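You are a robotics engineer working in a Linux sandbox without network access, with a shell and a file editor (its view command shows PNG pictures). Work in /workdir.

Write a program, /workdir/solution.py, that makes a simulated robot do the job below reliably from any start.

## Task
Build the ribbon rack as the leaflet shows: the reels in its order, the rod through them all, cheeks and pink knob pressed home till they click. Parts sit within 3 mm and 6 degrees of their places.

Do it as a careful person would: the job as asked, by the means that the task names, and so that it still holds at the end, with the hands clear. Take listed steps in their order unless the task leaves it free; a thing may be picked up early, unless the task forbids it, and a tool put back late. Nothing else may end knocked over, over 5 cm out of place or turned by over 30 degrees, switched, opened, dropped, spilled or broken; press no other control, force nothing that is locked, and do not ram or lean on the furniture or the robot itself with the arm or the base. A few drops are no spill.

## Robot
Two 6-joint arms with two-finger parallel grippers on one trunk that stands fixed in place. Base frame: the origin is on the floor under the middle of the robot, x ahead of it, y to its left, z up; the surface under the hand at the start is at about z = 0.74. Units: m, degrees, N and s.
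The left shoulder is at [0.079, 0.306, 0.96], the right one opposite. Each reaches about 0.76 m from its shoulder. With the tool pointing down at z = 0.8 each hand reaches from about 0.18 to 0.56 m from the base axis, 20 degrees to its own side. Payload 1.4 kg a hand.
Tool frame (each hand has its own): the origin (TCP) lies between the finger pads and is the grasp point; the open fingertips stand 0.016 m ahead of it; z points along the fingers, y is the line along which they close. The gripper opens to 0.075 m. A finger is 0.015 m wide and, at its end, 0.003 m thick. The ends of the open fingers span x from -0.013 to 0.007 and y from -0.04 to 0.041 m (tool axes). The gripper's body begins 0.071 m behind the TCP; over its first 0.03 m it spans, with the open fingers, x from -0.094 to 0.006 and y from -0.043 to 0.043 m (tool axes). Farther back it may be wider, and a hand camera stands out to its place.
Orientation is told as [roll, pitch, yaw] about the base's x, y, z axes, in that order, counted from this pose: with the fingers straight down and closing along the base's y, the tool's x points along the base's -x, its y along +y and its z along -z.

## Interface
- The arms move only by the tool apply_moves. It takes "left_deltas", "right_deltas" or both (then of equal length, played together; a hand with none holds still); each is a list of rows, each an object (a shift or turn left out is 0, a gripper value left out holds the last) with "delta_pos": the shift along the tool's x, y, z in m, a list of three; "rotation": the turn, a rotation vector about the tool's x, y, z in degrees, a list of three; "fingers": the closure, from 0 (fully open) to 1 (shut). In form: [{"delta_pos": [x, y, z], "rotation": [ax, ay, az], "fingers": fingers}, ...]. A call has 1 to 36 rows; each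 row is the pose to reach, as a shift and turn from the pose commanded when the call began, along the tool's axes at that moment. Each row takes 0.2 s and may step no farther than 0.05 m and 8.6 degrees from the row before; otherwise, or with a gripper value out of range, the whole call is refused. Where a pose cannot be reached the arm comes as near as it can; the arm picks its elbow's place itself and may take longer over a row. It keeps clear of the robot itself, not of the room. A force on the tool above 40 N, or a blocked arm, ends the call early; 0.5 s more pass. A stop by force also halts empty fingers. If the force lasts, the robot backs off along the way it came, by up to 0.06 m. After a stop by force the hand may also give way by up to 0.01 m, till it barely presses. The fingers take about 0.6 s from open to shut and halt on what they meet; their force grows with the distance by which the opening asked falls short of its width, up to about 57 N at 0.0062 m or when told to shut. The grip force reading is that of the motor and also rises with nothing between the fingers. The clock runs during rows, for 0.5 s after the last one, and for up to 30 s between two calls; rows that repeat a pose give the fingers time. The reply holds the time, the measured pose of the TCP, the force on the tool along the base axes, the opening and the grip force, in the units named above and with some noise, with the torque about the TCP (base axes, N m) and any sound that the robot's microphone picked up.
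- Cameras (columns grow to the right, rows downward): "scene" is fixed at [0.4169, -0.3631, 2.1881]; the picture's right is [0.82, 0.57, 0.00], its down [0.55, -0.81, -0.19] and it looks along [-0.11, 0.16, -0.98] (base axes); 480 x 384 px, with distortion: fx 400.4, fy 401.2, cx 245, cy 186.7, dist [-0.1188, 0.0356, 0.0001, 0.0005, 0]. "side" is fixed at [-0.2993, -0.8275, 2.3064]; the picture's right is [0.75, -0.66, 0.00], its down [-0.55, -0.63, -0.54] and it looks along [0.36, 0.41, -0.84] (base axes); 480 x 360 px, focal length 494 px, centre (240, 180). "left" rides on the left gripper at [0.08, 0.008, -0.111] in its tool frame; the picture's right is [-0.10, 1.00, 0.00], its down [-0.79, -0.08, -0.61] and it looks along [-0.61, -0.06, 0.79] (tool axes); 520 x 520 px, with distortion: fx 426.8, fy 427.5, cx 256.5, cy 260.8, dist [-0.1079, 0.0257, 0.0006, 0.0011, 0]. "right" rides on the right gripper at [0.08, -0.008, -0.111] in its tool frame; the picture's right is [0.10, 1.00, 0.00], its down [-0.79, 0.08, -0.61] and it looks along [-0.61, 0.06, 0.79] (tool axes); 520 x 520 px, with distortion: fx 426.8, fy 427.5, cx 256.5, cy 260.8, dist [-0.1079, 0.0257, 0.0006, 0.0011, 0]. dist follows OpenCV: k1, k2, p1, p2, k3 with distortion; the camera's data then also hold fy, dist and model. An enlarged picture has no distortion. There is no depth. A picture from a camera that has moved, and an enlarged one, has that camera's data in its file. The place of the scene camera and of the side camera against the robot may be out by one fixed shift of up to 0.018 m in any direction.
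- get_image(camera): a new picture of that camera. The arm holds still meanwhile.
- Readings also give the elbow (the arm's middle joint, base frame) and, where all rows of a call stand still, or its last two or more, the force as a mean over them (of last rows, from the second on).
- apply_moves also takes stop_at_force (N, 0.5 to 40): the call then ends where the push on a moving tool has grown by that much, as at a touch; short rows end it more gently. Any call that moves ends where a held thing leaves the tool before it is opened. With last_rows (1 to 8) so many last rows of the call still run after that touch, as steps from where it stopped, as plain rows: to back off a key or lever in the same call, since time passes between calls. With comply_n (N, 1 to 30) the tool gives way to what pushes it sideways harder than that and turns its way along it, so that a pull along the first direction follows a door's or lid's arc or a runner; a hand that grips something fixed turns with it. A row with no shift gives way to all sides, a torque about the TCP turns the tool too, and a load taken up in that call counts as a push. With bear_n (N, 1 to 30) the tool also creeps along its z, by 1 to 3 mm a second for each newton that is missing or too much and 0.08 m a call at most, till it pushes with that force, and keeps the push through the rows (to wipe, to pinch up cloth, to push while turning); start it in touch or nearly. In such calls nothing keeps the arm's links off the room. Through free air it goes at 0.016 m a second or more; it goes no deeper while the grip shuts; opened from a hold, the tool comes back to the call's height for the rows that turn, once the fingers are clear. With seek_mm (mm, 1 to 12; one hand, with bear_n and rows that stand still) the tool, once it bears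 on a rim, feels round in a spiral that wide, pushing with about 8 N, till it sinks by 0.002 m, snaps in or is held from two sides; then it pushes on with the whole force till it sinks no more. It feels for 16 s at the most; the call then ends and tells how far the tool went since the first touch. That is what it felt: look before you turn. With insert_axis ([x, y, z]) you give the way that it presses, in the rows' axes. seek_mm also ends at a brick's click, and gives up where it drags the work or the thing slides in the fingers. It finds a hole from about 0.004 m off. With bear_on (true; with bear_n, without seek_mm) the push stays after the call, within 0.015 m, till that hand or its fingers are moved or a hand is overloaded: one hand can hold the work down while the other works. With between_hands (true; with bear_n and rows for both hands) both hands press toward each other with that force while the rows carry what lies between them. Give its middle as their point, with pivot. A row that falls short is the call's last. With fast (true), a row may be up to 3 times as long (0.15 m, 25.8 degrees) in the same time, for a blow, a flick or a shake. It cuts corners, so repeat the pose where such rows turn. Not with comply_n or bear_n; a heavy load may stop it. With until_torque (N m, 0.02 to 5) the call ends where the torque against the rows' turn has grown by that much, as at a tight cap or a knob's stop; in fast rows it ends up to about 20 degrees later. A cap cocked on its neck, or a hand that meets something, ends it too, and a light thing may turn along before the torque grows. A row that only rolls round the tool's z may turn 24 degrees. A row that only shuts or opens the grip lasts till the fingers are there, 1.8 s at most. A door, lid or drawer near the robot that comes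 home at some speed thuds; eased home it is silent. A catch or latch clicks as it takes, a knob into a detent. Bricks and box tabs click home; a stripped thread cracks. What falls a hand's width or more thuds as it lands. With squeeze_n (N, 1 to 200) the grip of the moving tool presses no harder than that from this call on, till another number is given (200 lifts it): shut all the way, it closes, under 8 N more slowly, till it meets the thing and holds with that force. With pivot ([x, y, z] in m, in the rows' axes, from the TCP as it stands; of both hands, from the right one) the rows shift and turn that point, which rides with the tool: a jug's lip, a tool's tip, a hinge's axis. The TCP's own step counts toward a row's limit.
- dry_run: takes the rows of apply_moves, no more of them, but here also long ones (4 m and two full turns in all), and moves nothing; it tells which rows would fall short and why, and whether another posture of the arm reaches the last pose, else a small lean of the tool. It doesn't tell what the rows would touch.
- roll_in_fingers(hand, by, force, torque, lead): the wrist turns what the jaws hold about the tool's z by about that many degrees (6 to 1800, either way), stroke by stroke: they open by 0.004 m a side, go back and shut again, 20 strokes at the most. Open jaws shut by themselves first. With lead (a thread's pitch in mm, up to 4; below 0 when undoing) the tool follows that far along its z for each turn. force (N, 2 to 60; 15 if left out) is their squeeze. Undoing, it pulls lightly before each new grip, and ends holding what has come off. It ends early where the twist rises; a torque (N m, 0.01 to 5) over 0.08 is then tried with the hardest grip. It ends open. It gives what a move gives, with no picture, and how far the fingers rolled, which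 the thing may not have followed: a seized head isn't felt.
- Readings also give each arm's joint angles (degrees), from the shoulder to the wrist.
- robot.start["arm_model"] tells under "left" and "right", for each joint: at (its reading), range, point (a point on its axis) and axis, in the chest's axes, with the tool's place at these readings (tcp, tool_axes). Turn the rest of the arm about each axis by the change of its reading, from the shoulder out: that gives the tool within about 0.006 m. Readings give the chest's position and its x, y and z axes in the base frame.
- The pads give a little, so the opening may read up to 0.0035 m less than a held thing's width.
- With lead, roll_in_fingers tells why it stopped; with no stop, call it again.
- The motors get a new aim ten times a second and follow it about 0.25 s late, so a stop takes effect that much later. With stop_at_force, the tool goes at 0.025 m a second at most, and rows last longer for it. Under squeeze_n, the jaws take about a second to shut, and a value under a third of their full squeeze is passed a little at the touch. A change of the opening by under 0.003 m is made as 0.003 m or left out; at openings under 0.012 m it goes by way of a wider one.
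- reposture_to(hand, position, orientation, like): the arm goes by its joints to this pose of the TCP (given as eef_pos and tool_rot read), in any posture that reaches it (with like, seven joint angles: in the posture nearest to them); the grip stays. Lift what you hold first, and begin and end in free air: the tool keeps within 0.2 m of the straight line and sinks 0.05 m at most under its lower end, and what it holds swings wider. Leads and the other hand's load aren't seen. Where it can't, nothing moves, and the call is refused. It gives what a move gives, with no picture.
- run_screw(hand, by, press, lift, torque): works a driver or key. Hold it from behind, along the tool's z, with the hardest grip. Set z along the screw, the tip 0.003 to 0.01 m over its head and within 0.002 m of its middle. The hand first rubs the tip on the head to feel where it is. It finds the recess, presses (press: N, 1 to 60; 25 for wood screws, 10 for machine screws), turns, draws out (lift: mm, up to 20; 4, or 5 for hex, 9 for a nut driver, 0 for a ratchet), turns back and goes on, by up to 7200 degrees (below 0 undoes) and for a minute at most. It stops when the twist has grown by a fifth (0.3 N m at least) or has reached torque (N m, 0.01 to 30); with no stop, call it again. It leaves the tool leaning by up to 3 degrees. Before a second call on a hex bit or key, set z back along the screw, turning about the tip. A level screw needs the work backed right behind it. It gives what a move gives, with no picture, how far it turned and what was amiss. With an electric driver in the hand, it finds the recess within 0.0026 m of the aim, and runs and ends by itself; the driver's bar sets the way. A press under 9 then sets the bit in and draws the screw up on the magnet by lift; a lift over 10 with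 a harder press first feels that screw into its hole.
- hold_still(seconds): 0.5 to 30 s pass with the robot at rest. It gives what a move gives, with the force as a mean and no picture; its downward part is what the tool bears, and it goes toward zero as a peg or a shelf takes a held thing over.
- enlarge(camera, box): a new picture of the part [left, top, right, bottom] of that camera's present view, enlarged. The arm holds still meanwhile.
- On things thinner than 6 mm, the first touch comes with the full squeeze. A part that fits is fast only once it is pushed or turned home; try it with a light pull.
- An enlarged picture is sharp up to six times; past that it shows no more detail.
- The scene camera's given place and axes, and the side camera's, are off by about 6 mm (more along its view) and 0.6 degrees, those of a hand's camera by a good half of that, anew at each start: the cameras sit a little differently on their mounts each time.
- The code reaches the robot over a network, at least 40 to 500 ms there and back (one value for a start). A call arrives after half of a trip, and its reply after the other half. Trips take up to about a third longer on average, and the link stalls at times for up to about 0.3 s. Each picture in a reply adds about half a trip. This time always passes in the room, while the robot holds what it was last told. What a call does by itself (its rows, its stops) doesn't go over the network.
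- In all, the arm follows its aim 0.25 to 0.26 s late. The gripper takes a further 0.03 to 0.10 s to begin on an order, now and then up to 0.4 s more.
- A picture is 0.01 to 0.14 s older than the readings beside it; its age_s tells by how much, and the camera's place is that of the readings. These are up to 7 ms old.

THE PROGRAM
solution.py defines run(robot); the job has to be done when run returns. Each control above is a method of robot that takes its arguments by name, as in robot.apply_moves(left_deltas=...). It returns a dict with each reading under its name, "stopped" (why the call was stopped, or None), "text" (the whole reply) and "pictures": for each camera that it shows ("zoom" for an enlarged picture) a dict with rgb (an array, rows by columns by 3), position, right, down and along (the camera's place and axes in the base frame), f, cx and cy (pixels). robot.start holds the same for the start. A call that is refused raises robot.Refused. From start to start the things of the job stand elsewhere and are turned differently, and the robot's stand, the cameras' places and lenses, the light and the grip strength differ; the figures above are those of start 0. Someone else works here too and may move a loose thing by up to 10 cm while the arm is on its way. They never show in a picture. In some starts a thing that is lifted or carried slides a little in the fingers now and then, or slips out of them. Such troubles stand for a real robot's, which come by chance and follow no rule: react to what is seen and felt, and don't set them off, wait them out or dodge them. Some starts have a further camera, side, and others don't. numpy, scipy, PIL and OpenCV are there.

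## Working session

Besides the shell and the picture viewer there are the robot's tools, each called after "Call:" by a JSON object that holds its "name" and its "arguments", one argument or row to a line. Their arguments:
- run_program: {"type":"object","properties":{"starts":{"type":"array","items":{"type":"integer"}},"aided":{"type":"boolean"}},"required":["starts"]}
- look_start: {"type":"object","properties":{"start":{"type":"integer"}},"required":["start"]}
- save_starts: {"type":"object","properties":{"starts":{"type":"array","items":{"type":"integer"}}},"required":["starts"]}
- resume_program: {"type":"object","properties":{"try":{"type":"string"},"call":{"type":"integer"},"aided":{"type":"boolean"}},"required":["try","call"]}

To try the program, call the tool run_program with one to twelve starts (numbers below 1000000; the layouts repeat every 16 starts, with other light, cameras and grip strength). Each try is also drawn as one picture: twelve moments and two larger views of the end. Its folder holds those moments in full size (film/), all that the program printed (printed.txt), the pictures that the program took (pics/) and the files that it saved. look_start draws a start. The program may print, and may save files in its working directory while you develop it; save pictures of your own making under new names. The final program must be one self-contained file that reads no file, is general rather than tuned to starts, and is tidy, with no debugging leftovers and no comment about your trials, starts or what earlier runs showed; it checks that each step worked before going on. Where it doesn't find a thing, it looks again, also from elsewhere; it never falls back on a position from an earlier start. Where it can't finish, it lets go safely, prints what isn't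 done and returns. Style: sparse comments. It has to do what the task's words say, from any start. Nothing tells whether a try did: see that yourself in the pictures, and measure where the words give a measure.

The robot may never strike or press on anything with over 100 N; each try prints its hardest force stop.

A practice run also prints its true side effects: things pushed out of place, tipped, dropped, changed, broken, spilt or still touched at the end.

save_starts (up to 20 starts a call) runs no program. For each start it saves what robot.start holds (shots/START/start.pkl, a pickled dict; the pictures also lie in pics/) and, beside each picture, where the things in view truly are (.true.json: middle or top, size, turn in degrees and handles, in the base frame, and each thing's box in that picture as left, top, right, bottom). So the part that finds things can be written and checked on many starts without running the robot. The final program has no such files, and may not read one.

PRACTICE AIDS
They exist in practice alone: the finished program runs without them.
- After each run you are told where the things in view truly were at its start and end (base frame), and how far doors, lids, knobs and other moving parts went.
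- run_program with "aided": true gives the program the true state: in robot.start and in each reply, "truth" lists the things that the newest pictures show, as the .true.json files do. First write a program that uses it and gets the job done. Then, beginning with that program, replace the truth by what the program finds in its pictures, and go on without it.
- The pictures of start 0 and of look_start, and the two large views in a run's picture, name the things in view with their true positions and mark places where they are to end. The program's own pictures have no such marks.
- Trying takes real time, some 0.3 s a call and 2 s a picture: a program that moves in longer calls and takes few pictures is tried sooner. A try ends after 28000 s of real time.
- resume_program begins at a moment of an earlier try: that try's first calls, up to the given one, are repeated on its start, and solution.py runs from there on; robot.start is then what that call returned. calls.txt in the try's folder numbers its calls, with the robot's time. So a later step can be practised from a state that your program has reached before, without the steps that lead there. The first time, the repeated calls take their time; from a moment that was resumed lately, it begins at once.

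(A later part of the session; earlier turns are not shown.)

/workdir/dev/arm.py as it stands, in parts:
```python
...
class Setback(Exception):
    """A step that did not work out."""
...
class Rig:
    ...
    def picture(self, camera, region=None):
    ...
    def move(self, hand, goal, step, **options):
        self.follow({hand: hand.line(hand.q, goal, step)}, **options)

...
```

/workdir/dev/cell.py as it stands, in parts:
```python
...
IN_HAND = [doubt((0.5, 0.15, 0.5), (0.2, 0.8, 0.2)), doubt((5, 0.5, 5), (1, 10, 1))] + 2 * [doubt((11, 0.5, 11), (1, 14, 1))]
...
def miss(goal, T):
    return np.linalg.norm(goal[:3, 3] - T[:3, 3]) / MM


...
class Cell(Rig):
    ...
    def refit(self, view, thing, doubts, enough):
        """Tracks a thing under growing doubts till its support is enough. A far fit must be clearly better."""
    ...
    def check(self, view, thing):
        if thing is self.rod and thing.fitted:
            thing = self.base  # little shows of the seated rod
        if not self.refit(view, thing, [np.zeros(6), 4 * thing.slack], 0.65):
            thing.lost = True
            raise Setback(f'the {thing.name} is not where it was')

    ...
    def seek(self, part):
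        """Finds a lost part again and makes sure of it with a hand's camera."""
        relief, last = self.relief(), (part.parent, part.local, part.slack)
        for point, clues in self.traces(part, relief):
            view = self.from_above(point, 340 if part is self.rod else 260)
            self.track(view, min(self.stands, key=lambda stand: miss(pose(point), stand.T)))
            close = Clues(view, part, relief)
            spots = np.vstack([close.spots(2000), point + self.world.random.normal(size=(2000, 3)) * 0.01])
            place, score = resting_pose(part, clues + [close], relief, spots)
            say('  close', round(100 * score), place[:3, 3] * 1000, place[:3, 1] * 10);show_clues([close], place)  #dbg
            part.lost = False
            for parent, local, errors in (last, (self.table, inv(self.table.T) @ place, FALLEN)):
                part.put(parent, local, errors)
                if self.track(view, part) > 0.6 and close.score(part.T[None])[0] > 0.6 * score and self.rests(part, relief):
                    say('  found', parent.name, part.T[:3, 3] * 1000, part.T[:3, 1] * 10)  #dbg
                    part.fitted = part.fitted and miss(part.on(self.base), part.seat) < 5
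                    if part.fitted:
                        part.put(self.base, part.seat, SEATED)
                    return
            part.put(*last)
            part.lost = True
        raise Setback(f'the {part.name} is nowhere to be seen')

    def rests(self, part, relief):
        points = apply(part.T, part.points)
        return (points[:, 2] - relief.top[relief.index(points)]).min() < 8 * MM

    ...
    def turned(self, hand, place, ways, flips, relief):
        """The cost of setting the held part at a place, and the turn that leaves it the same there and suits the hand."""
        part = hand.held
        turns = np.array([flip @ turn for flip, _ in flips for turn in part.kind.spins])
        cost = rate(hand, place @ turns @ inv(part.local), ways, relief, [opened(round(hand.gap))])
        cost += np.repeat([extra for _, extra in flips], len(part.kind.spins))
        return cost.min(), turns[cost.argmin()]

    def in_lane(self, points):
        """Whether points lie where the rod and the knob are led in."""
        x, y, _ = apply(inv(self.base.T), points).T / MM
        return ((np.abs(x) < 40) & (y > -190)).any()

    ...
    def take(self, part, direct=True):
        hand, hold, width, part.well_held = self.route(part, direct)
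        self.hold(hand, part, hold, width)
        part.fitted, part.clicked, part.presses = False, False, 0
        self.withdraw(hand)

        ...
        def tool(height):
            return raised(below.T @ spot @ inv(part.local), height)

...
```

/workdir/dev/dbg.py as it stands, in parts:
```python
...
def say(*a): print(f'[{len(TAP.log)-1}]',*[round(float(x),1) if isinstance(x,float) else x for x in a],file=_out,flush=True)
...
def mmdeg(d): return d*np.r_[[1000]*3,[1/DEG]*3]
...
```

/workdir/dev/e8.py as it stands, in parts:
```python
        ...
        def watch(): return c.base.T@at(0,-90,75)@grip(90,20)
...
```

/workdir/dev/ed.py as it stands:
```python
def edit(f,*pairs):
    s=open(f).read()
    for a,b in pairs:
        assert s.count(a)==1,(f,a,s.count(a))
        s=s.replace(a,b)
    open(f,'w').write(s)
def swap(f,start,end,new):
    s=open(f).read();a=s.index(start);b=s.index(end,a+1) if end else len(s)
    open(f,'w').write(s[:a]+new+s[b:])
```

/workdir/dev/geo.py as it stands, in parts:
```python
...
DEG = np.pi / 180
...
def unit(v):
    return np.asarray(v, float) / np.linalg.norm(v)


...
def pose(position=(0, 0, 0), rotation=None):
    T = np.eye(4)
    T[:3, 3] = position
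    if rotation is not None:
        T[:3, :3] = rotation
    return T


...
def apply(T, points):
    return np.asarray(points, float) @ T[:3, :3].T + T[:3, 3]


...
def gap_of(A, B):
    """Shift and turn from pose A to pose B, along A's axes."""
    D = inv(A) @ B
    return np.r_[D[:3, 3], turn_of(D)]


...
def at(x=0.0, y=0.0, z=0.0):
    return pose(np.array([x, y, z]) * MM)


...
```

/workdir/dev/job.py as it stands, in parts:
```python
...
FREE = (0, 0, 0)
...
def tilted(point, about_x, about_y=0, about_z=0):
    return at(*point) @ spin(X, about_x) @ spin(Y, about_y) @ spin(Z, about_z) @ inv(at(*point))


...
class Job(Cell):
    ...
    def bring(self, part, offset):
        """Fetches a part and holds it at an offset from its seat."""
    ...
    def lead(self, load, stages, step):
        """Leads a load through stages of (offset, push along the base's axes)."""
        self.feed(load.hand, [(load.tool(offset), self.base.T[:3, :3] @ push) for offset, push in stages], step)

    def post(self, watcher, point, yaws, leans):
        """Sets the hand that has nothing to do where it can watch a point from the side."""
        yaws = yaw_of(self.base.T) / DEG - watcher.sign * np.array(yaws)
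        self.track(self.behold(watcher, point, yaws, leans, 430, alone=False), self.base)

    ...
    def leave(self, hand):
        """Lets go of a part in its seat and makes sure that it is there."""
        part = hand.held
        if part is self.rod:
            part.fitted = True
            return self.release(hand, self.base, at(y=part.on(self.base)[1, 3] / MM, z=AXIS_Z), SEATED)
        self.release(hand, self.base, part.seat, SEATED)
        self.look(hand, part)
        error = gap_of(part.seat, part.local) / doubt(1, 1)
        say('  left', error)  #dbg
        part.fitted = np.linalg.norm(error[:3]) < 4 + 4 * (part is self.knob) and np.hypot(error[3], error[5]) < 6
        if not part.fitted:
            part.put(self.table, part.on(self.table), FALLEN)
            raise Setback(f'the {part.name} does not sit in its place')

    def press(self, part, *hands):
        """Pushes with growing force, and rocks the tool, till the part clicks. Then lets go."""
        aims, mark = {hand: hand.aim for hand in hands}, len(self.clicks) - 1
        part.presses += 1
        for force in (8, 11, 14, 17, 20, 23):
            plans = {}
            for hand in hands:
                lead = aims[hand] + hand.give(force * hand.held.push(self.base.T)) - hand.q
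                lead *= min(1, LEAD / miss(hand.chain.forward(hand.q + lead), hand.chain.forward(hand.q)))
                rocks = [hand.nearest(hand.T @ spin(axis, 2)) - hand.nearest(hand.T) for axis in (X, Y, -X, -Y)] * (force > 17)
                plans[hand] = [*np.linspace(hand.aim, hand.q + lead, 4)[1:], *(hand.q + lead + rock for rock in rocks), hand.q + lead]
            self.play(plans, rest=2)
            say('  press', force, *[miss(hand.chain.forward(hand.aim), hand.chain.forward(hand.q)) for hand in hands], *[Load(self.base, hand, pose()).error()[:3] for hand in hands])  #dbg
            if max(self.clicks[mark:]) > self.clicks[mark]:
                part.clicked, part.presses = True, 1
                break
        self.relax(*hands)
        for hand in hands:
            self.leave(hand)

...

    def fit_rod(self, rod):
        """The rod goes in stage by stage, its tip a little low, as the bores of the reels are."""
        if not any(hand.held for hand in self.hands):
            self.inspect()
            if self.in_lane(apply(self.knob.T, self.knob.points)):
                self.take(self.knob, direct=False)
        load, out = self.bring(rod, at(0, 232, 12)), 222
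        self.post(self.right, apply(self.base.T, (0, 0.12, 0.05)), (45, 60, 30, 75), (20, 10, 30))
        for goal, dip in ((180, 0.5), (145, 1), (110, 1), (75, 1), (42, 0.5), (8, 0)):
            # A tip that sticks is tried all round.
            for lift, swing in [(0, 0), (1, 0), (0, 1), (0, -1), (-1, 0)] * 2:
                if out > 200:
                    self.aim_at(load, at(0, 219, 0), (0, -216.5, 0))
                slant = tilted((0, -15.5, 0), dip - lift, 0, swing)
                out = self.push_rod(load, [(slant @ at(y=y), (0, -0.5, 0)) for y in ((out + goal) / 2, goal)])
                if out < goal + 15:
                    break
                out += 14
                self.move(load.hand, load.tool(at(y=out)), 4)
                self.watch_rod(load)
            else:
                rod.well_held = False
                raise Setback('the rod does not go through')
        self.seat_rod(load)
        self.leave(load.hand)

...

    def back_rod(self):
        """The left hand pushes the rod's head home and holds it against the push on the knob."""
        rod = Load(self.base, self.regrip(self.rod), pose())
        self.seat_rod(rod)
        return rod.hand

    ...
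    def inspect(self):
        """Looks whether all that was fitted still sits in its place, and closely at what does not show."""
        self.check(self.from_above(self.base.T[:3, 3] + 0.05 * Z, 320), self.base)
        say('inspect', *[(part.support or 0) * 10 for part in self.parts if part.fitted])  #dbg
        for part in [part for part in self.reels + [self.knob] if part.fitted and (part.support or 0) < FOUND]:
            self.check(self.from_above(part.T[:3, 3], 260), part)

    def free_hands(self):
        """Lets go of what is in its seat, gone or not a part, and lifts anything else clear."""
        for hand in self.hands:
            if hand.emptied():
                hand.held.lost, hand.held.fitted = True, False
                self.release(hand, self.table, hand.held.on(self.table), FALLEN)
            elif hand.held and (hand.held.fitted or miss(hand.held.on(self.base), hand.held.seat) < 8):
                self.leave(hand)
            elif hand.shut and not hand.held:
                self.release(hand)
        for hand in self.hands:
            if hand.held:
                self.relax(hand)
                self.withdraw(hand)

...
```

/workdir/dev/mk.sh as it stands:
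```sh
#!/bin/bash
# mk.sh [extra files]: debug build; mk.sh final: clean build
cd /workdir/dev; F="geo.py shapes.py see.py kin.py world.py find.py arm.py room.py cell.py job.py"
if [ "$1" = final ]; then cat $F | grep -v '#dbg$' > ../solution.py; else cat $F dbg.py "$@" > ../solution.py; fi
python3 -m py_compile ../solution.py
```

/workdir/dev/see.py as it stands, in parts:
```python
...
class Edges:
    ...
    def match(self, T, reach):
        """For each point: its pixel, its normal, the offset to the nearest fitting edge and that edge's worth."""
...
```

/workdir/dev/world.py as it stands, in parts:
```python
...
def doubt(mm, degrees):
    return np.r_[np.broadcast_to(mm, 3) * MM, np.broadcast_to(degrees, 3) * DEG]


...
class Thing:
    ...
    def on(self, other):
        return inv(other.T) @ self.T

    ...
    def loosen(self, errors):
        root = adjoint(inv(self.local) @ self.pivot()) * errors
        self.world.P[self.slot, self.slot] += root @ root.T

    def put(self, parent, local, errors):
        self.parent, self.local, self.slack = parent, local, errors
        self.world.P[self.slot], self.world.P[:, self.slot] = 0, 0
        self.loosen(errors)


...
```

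View /tmp/m.png

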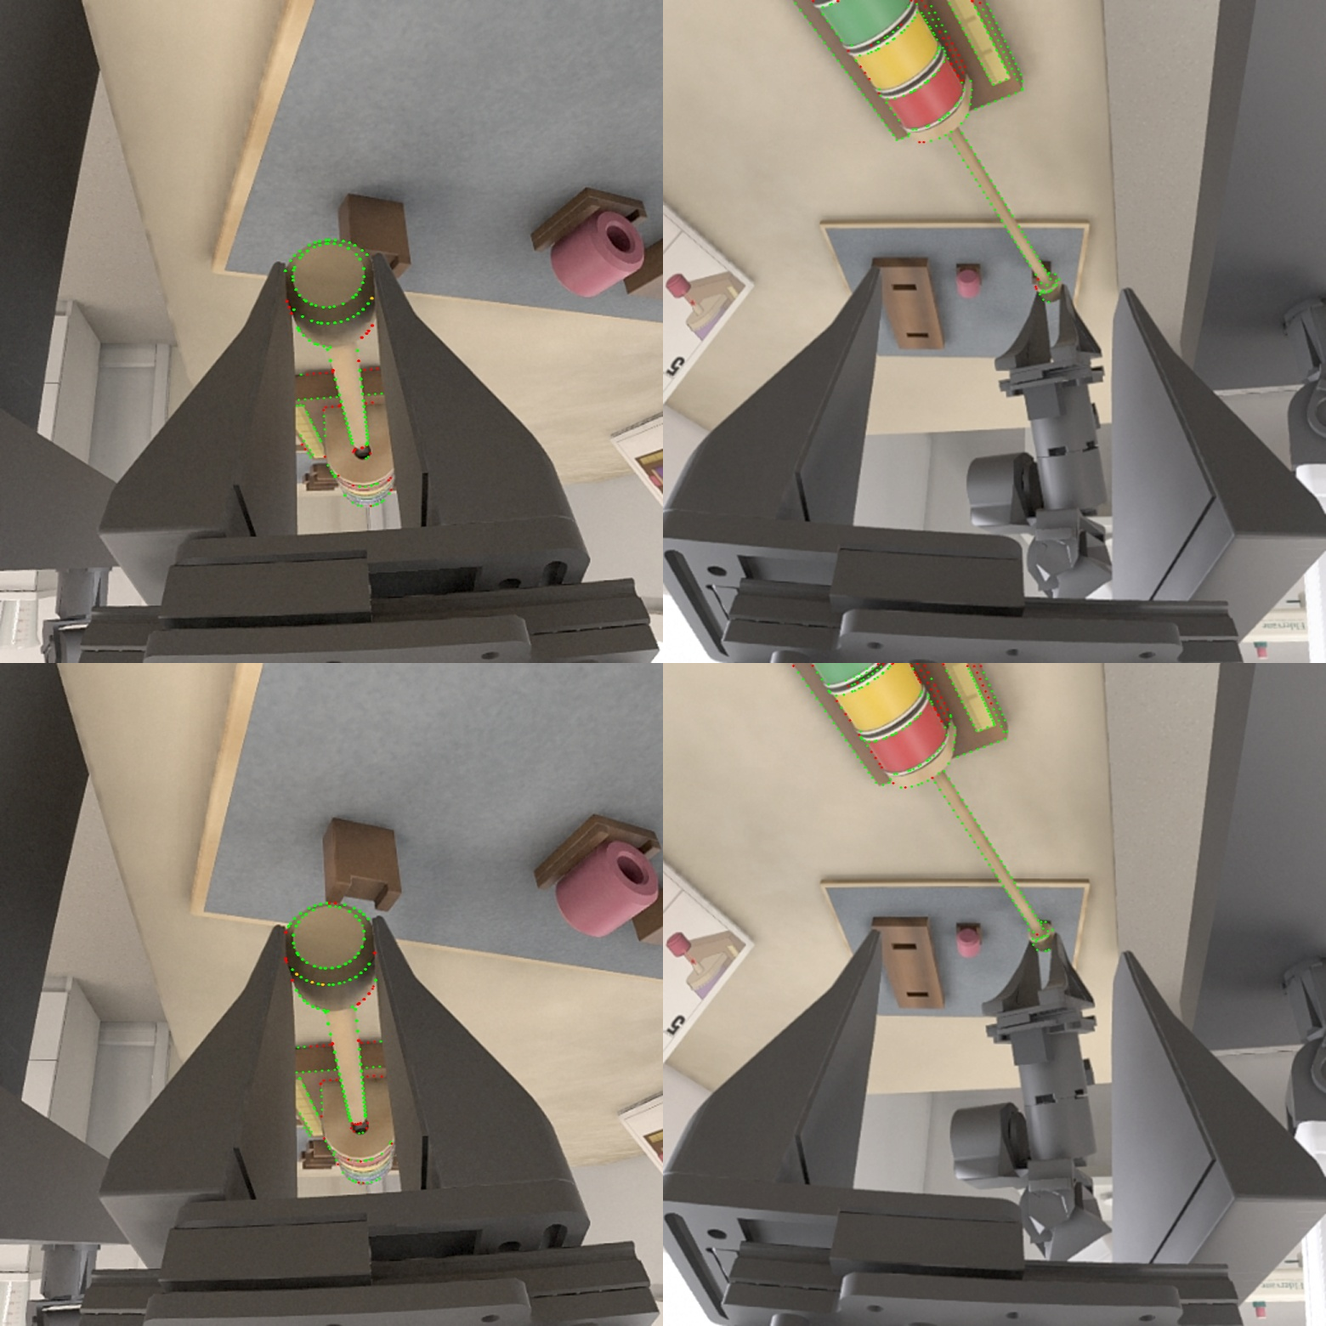

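```bash
cd /workdir/dev; python3 - <<'E'
from ed import *
swap('job.py','    def fit_rod(','    def back_rod(','''    def watch(self, load):
        """Looks at the base and a load. Along the rod the left camera sees little, so the right one looks first."""
        found, hidden = False, load.part is self.rod and load.error()[1] < 150
        for hand in dict.fromkeys((self.right, load.hand)):
            view = self.picture(hand.camera)
            found |= self.refit(view, self.base, [np.zeros(6)] + [4 * self.base.slack] * (not found), 0.65)
            self.refit(view, load.part, IN_HAND[:1] if hidden else IN_HAND, 0.85)
        if not found:
            raise Setback('the base is not where it was')

    def aim_at(self, load, offset, point):
        """Holds a load at an offset, till one of its points is well on the line of the rod."""
        for tolerance in (1.6, 1.8, 2, 2.2, 2.4):
            self.move(load.hand, load.tool(pose(0.008 * unit(load.part.entry) + 0.005 * Z) @ offset), 6, rest=0)
            self.move(load.hand, load.tool(offset), 3)
            self.watch(load)
            error = load.error(offset)
            error = error[:3] + np.cross(error[3:] * DEG, point)
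            say('  aim', error, load.error(offset))  #dbg
            if np.hypot(error[0], error[2]) < tolerance:
                break

    def push_rod(self, rod, stages):
        """Returns by how many mm the rod still stands out."""
        before = self.base.T  #dbg
        self.lead(rod, stages, 4)
        self.base.loosen(doubt((3, 10, 0), (0, 0, 1.5)))
        rod.hand.loosen(np.full(6, 0.2 * DEG))
        self.watch(rod)
        say('  fed', stages[-1][0][1, 3] * 1000, rod.error(), 'base', mmdeg(gap_of(before, self.base.T))[[0, 1, 5]], 'hand', self.rod.local[:3, 3] * 1000, self.rod.local[:3, 1] * 57)  #dbg
        return rod.error()[1]

    def thread(self, rod, face, dip):
        """Gets the rod's tip past a face. A tip that sticks is drawn back and tried all round."""
        for lift, swing in [(0, 0), (1, 0), (0, 1), (0, -1), (-1, 0)] * 2:
            if rod.error()[1] > 204:
                self.aim_at(rod, at(y=212), (0, -216.5, 0))
                stages = [(at(y=196), FREE)]
            else:
                slant = tilted((0, -15.5, 0), dip - lift, 0, swing)
                stages = [(slant @ at(y=y), (0, -0.5, 0)) for y in (face, face - 17)]
            out = self.push_rod(rod, stages)
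            if out < face - 3:
                return
            if out < 200:
                self.move(rod.hand, rod.tool(at(y=min(out + 14, 201))), 4)
                self.watch(rod)
        rod.part.well_held = False
        raise Setback('the rod does not go through')

    def seat_rod(self, rod):
        for push in (1.5, 2.5, 2.5):
            if self.push_rod(rod, [(at(y=-1), (0, -push, 0))]) < 6:
                break

    def fit_rod(self, rod):
        """The rod goes in part by part, its tip a little low, as the bores of the reels are."""
        if not any(hand.held for hand in self.hands):
            self.inspect()
            if self.in_lane(apply(self.knob.T, self.knob.points)):
                self.take(self.knob, direct=False)
        load = self.bring(rod, at(0, 232, 12))
        self.post(self.right, apply(self.base.T, (0, 0.12, 0.05)), (45, 60, 30, 75), (20, 10, 30))
        for face, dip in ((206, 0), (195, 0.5), (161, 1), (127, 1), (93, 1), (59, 0.5), (26, 0)):
            self.thread(load, face, dip)
        self.seat_rod(load)
        self.leave(load.hand)

''')
edit('job.py',
('for force in (8, 11, 14, 17, 20, 23):','for force in (8, 11, 14, 17, 20, 23, 26):'),
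('''        part = hand.held
        if part is self.rod:
            part.fitted = True
            return self.release''','''        part = hand.held
        part.fitted = True
        if part is self.rod:
            return self.release'''),
('''        part.fitted = np.linalg.norm(error[:3]) < 4 + 4 * (part is self.knob) and np.hypot(error[3], error[5]) < 6
        if not part.fitted:
            part.put(''','''        if not part.clicked and (np.linalg.norm(error[:3]) > 4 + 4 * (part is self.knob) or np.hypot(error[3], error[5]) > 6):
            part.fitted = False
            part.put('''))
edit('cell.py',
('''        if thing is self.rod and thing.fitted:
            thing = self.base  # little shows of the seated rod
''','''        # What has clicked goes with the base, and little shows of the seated rod.
        if thing in self.parts and thing.fitted and (thing.clicked or thing is self.rod):
            thing = self.base
'''),
('''                    part.fitted = part.fitted and miss(part.on(self.base), part.seat) < 5
''','''                    part.fitted = self.seated(part)
'''),
('''    def rests(self''','''    def seated(self, part):
        """Whether a part's axis is where it belongs. Only the rod and the knob have a right way round."""
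        place = part.on(self.base)
        along = place[1, 1] if part.entry.any() else abs(place[1, 1])
        return miss(place, part.seat) < 5 and along > 0.98

    def rests(self'''))
edit('job.py',("elif hand.held and (hand.held.fitted or miss(hand.held.on(self.base), hand.held.seat) < 8):","elif hand.held and (hand.held.fitted or self.seated(hand.held)):"))
E
./mk.sh; cd ..; grep -H -e '~' runs/029_*/out.txt runs/030_*/out.txt | sed 's/ \+/ /g;s/\[ /[/g' | python3 -c "
import sys,re
import numpy as np
for l in sys.stdin:
    m=re.match(r'runs/(\S+)/out.txt:\[(\d+)\] ~(\w+): (.*) moved \[(.*)\]',l)
    if not m: continue
    v=np.array(m[5].split(),float);first=m[4].split('=')
    if len(first)<2: continue
    s=float(first[1].split()[0])
    if first[0] not in ('base','frame board','reel board','left','right') and s>.8 and (np.linalg.norm(v[:3])>6 or np.linalg.norm(v[3:])>7): print(m[1],m[2],m[3],m[4][:30],v)
" | awk '!s[$1 $2]++' | head -60
```

```text
029_start18 371 left knob=0.96 [14.  -0.4 -1.7 -0.2 -0.9  0.2]
029_start18 374 right knob=0.98 [ 9.8  3.5 -1.2  0.3 -0.9 -1. ]
029_start19 253 left knob=0.99 [11.2  2.1 -3.   0.1 -0.4  0.3]
029_start19 256 right knob=1.00 [11.   2.8  0.7  0.7 -0.9 -0.5]
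029_start22 421 right knob=0.94 [ 6.6 -1.5  3.6  0.5 -0.6 -0.3]
029_start24 238 left knob=0.98 [17.9  0.4 -4.1  0.2 -0.1  0.5]
029_start25 242 left knob=0.97 [ 8.7  1.8  2.2 -0.  -0.3 -0.1]
029_start25 245 right knob=0.97 [ 6.5  1.2  4.9  0.6 -0.7 -0. ]
029_start25 252 right knob=0.85 [ 0.6  5.4 -3.1 13.8  0.5  4.6]
029_start26 360 left rod=0.97 [ -6.9  -4.   -4.5   3.1  -0.5 -16.1]
029_start28 196 left knob=0.97 [12.5  2.5 -1.5  0.  -0.6  0.9]
030_start32 214 right purple reel=0.87 [-0.2 33.2 -2.6 -0.5  0.  -0.1]
030_start32 236 left knob=1.00 [-17.    1.2  -3.3   0.3   1.    0.1]
030_start32 280 right knob=0.99 [-4.6  5.1  3.1  0.5 -0.1 -0.2]
030_start33 300 left knob=0.99 [-16.   -0.2   0.6  -0.2   1.3  -0.1]
030_start33 303 right knob=1.00 [-14.2   2.    2.7   0.7   0.5  -0.3]
030_start34 257 left knob=0.83 [ -0.2  -0.1  -1.   -0.2 -15.3  -0.2]
030_start38 250 left knob=0.99 [-10.7   1.7   2.9   0.2   0.8  -0.1]
030_start38 253 right knob=1.00 [-7.1  2.   4.6  0.2  0.4 -0. ]
030_start45 18 left right cheek=0.89 [-0.7  0.1 -6.8 -0.1 -5.8  0.2]
030_start45 22 left right cheek=0.82 [ 0.3  0.1 -4.2  0.  -7.1  1. ]
```

```bash
cd /workdir; for d in runs/0{19,2[0-8]}_start*; do echo "$d: $(grep -h SETBACK $d/out.txt 2>/dev/null | sed 's/ SETBACK the//' | head -4 | tr '\n' ';' | cut -c1-170)"; done; grep -v -e '  lag' runs/030_start32/out.txt | sed 's/ \+/ /g;s/\[ /[/g;s/-0\. /0. /g' | awk -F'[][]' '$2>=208 && $2<=222' | cut -c1-170
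```

```text
runs/019_start0: [92] left cheek does not click into its slot;[107] base is nowhere to be seen;[121] base is nowhere to be seen;[131]re is no place to lay the left cheek;
runs/019_start11: [261] knob does not sit in the fingers;[310] knob does not sit in the fingers;[324]re is no place to lay the knob;[333]re is no place to lay the knob;
runs/019_start13: [193] rod is not where it was;[205] SETBACK a pose was out of reach;[217] SETBACK a pose was out of reach;[233] SETBACK a pose was out of reach;
runs/019_start14: [189] rod does not sit in the fingers;[200]re is no place to lay the rod;[209]re is no place to lay the rod;[219]re is no place to lay the rod;
runs/019_start4: [47] SETBACK a pose was out of reach;[67] fingers missed the right cheek;[82] SETBACK a pose was out of reach;[94] SETBACK a pose was out of reach;
runs/019_start8: [186] rod is not where it was;[297] knob does not sit in the fingers;[341] knob does not sit in the fingers;[355]re is no place to lay the knob;
runs/020_start11: 
runs/021_start0: [272] rod does not go through;[390] rod is not where it was;[435] knob lies the other way round;[461] knob is not where it was;
runs/021_start1: [91] right cheek does not click into its slot;[280] SETBACK stopped in row 27 (left hand): the held thing left the tool; the commanded pose is now the measured one;[399] 
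runs/021_start2: [98] right cheek does not click into its slot;[172] right cheek does not click into its slot;[183] right cheek cannot be set in its place in this grip;[278] right cheek d
runs/021_start3: [45] SETBACK stopped in row 7 (left hand): the arm was blocked; the commanded pose is now the measured one;[50] SETBACK stopped in row 36 (left hand): the held thing left
runs/022_start0: 
runs/022_start1: 
runs/022_start2: 
runs/022_start5: 
runs/023_start0: 
runs/023_start1: 
runs/023_start14: 
runs/023_start5: 
runs/024_start5: 
runs/025_start0: 
runs/025_start1: [115] left cheek does not enter its slot;
runs/025_start4: [195] base is not where it was;[253] SETBACK a pose was out of reach;
runs/025_start7: 
runs/026_start7: 
runs/027_start1: 
runs/028_start0: 
[208] ~right: base=0.99 right cheek=0.70 green reel=1.00 blue reel=0.99 moved [0.1 -0.6 -0.2 0.2 0.2 -0.2] 0.4s
[208] ~right: purple reel=0.79 moved [0. 1. 0. 0. 0.1 0.1] 0.2s
[208] ~right: purple reel=0.81 moved [0. 1.2 0.1 -0.1 0. 0. ] 0.3s
[208] ~right: purple reel=0.80 moved [0. 1.1 0.1 -0.1 0.1 0.1] 0.4s
[208] ~right: purple reel=0.80 moved [0. 1.1 0. 0. 0. 0. ] 0.4s
[211] ~right: base=0.99 right cheek=0.62 green reel=1.00 blue reel=0.99 moved [1.5 0.2 0.3 0. -0.2 0.1] 0.4s
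[211] ~right: purple reel=0.80 moved [0. 0. 0.1 -0.1 0.1 0. ] 0.1s
[211] ~right: purple reel=0.80 moved [0. 0.2 0.2 -0.2 -0.1 0. ] 0.3s
[211] ~right: purple reel=0.80 moved [0. 0.2 0.2 -0.2 0. 0. ] 0.4s
[211] ~right: purple reel=0.80 moved [0. 0.2 0.2 -0.2 0. 0. ] 0.5s
[211] hover [-0.7 -0.4 2.2 0. 0. 0.4]
[212] led [0.4 1.6 30.4 -0.2 0. -0.2]
[213] led [-1.1 3.4 -1. 0.6 0.2 0.2]
[214] ~right: base=1.00 right cheek=0.83 green reel=0.53 blue reel=0.60 moved [-0.1 1.1 -0.5 -0.1 -0.2 0. ] 0.8s
[214] ~right: purple reel=0.78 moved [0. 0. 0.1 -0.2 0. 0. ] 0.2s
[214] ~right: purple reel=0.78 moved [0. 0. 0.2 -0.2 0. 0.2] 0.2s
[214] ~right: purple reel=0.87 moved [-0.2 33.2 -2.6 -0.5 0. -0.1] 0.2s
[214] fed [0.4 0.1 0.8 0.7 0.3 -0.1]
[218] ~right: base=1.00 right cheek=0.97 green reel=0.46 blue reel=0.42 purple reel=0.92 moved [-1.5 -1.1 -0.4 0.1 0.4 -0.1] 0.6s
[218] left [0.2 -0.5 -0.2 -1. 0. -0.2]
[220] ~right: base=0.85 right cheek=0.96 left cheek=1.00 red reel=0.70 yellow reel=0.92 green reel=0.95 blue reel=0.90 purple reel=1.00 moved [2.1 3.1 0.3 0.2 -0.2 0.2] 0
[220] inspect 9.6 10.0 7.0 9.2 9.5 9.0 10.0
[220] route knob 13.3 13.3 left yaw -12 lean 10 slope 0 24 False
```

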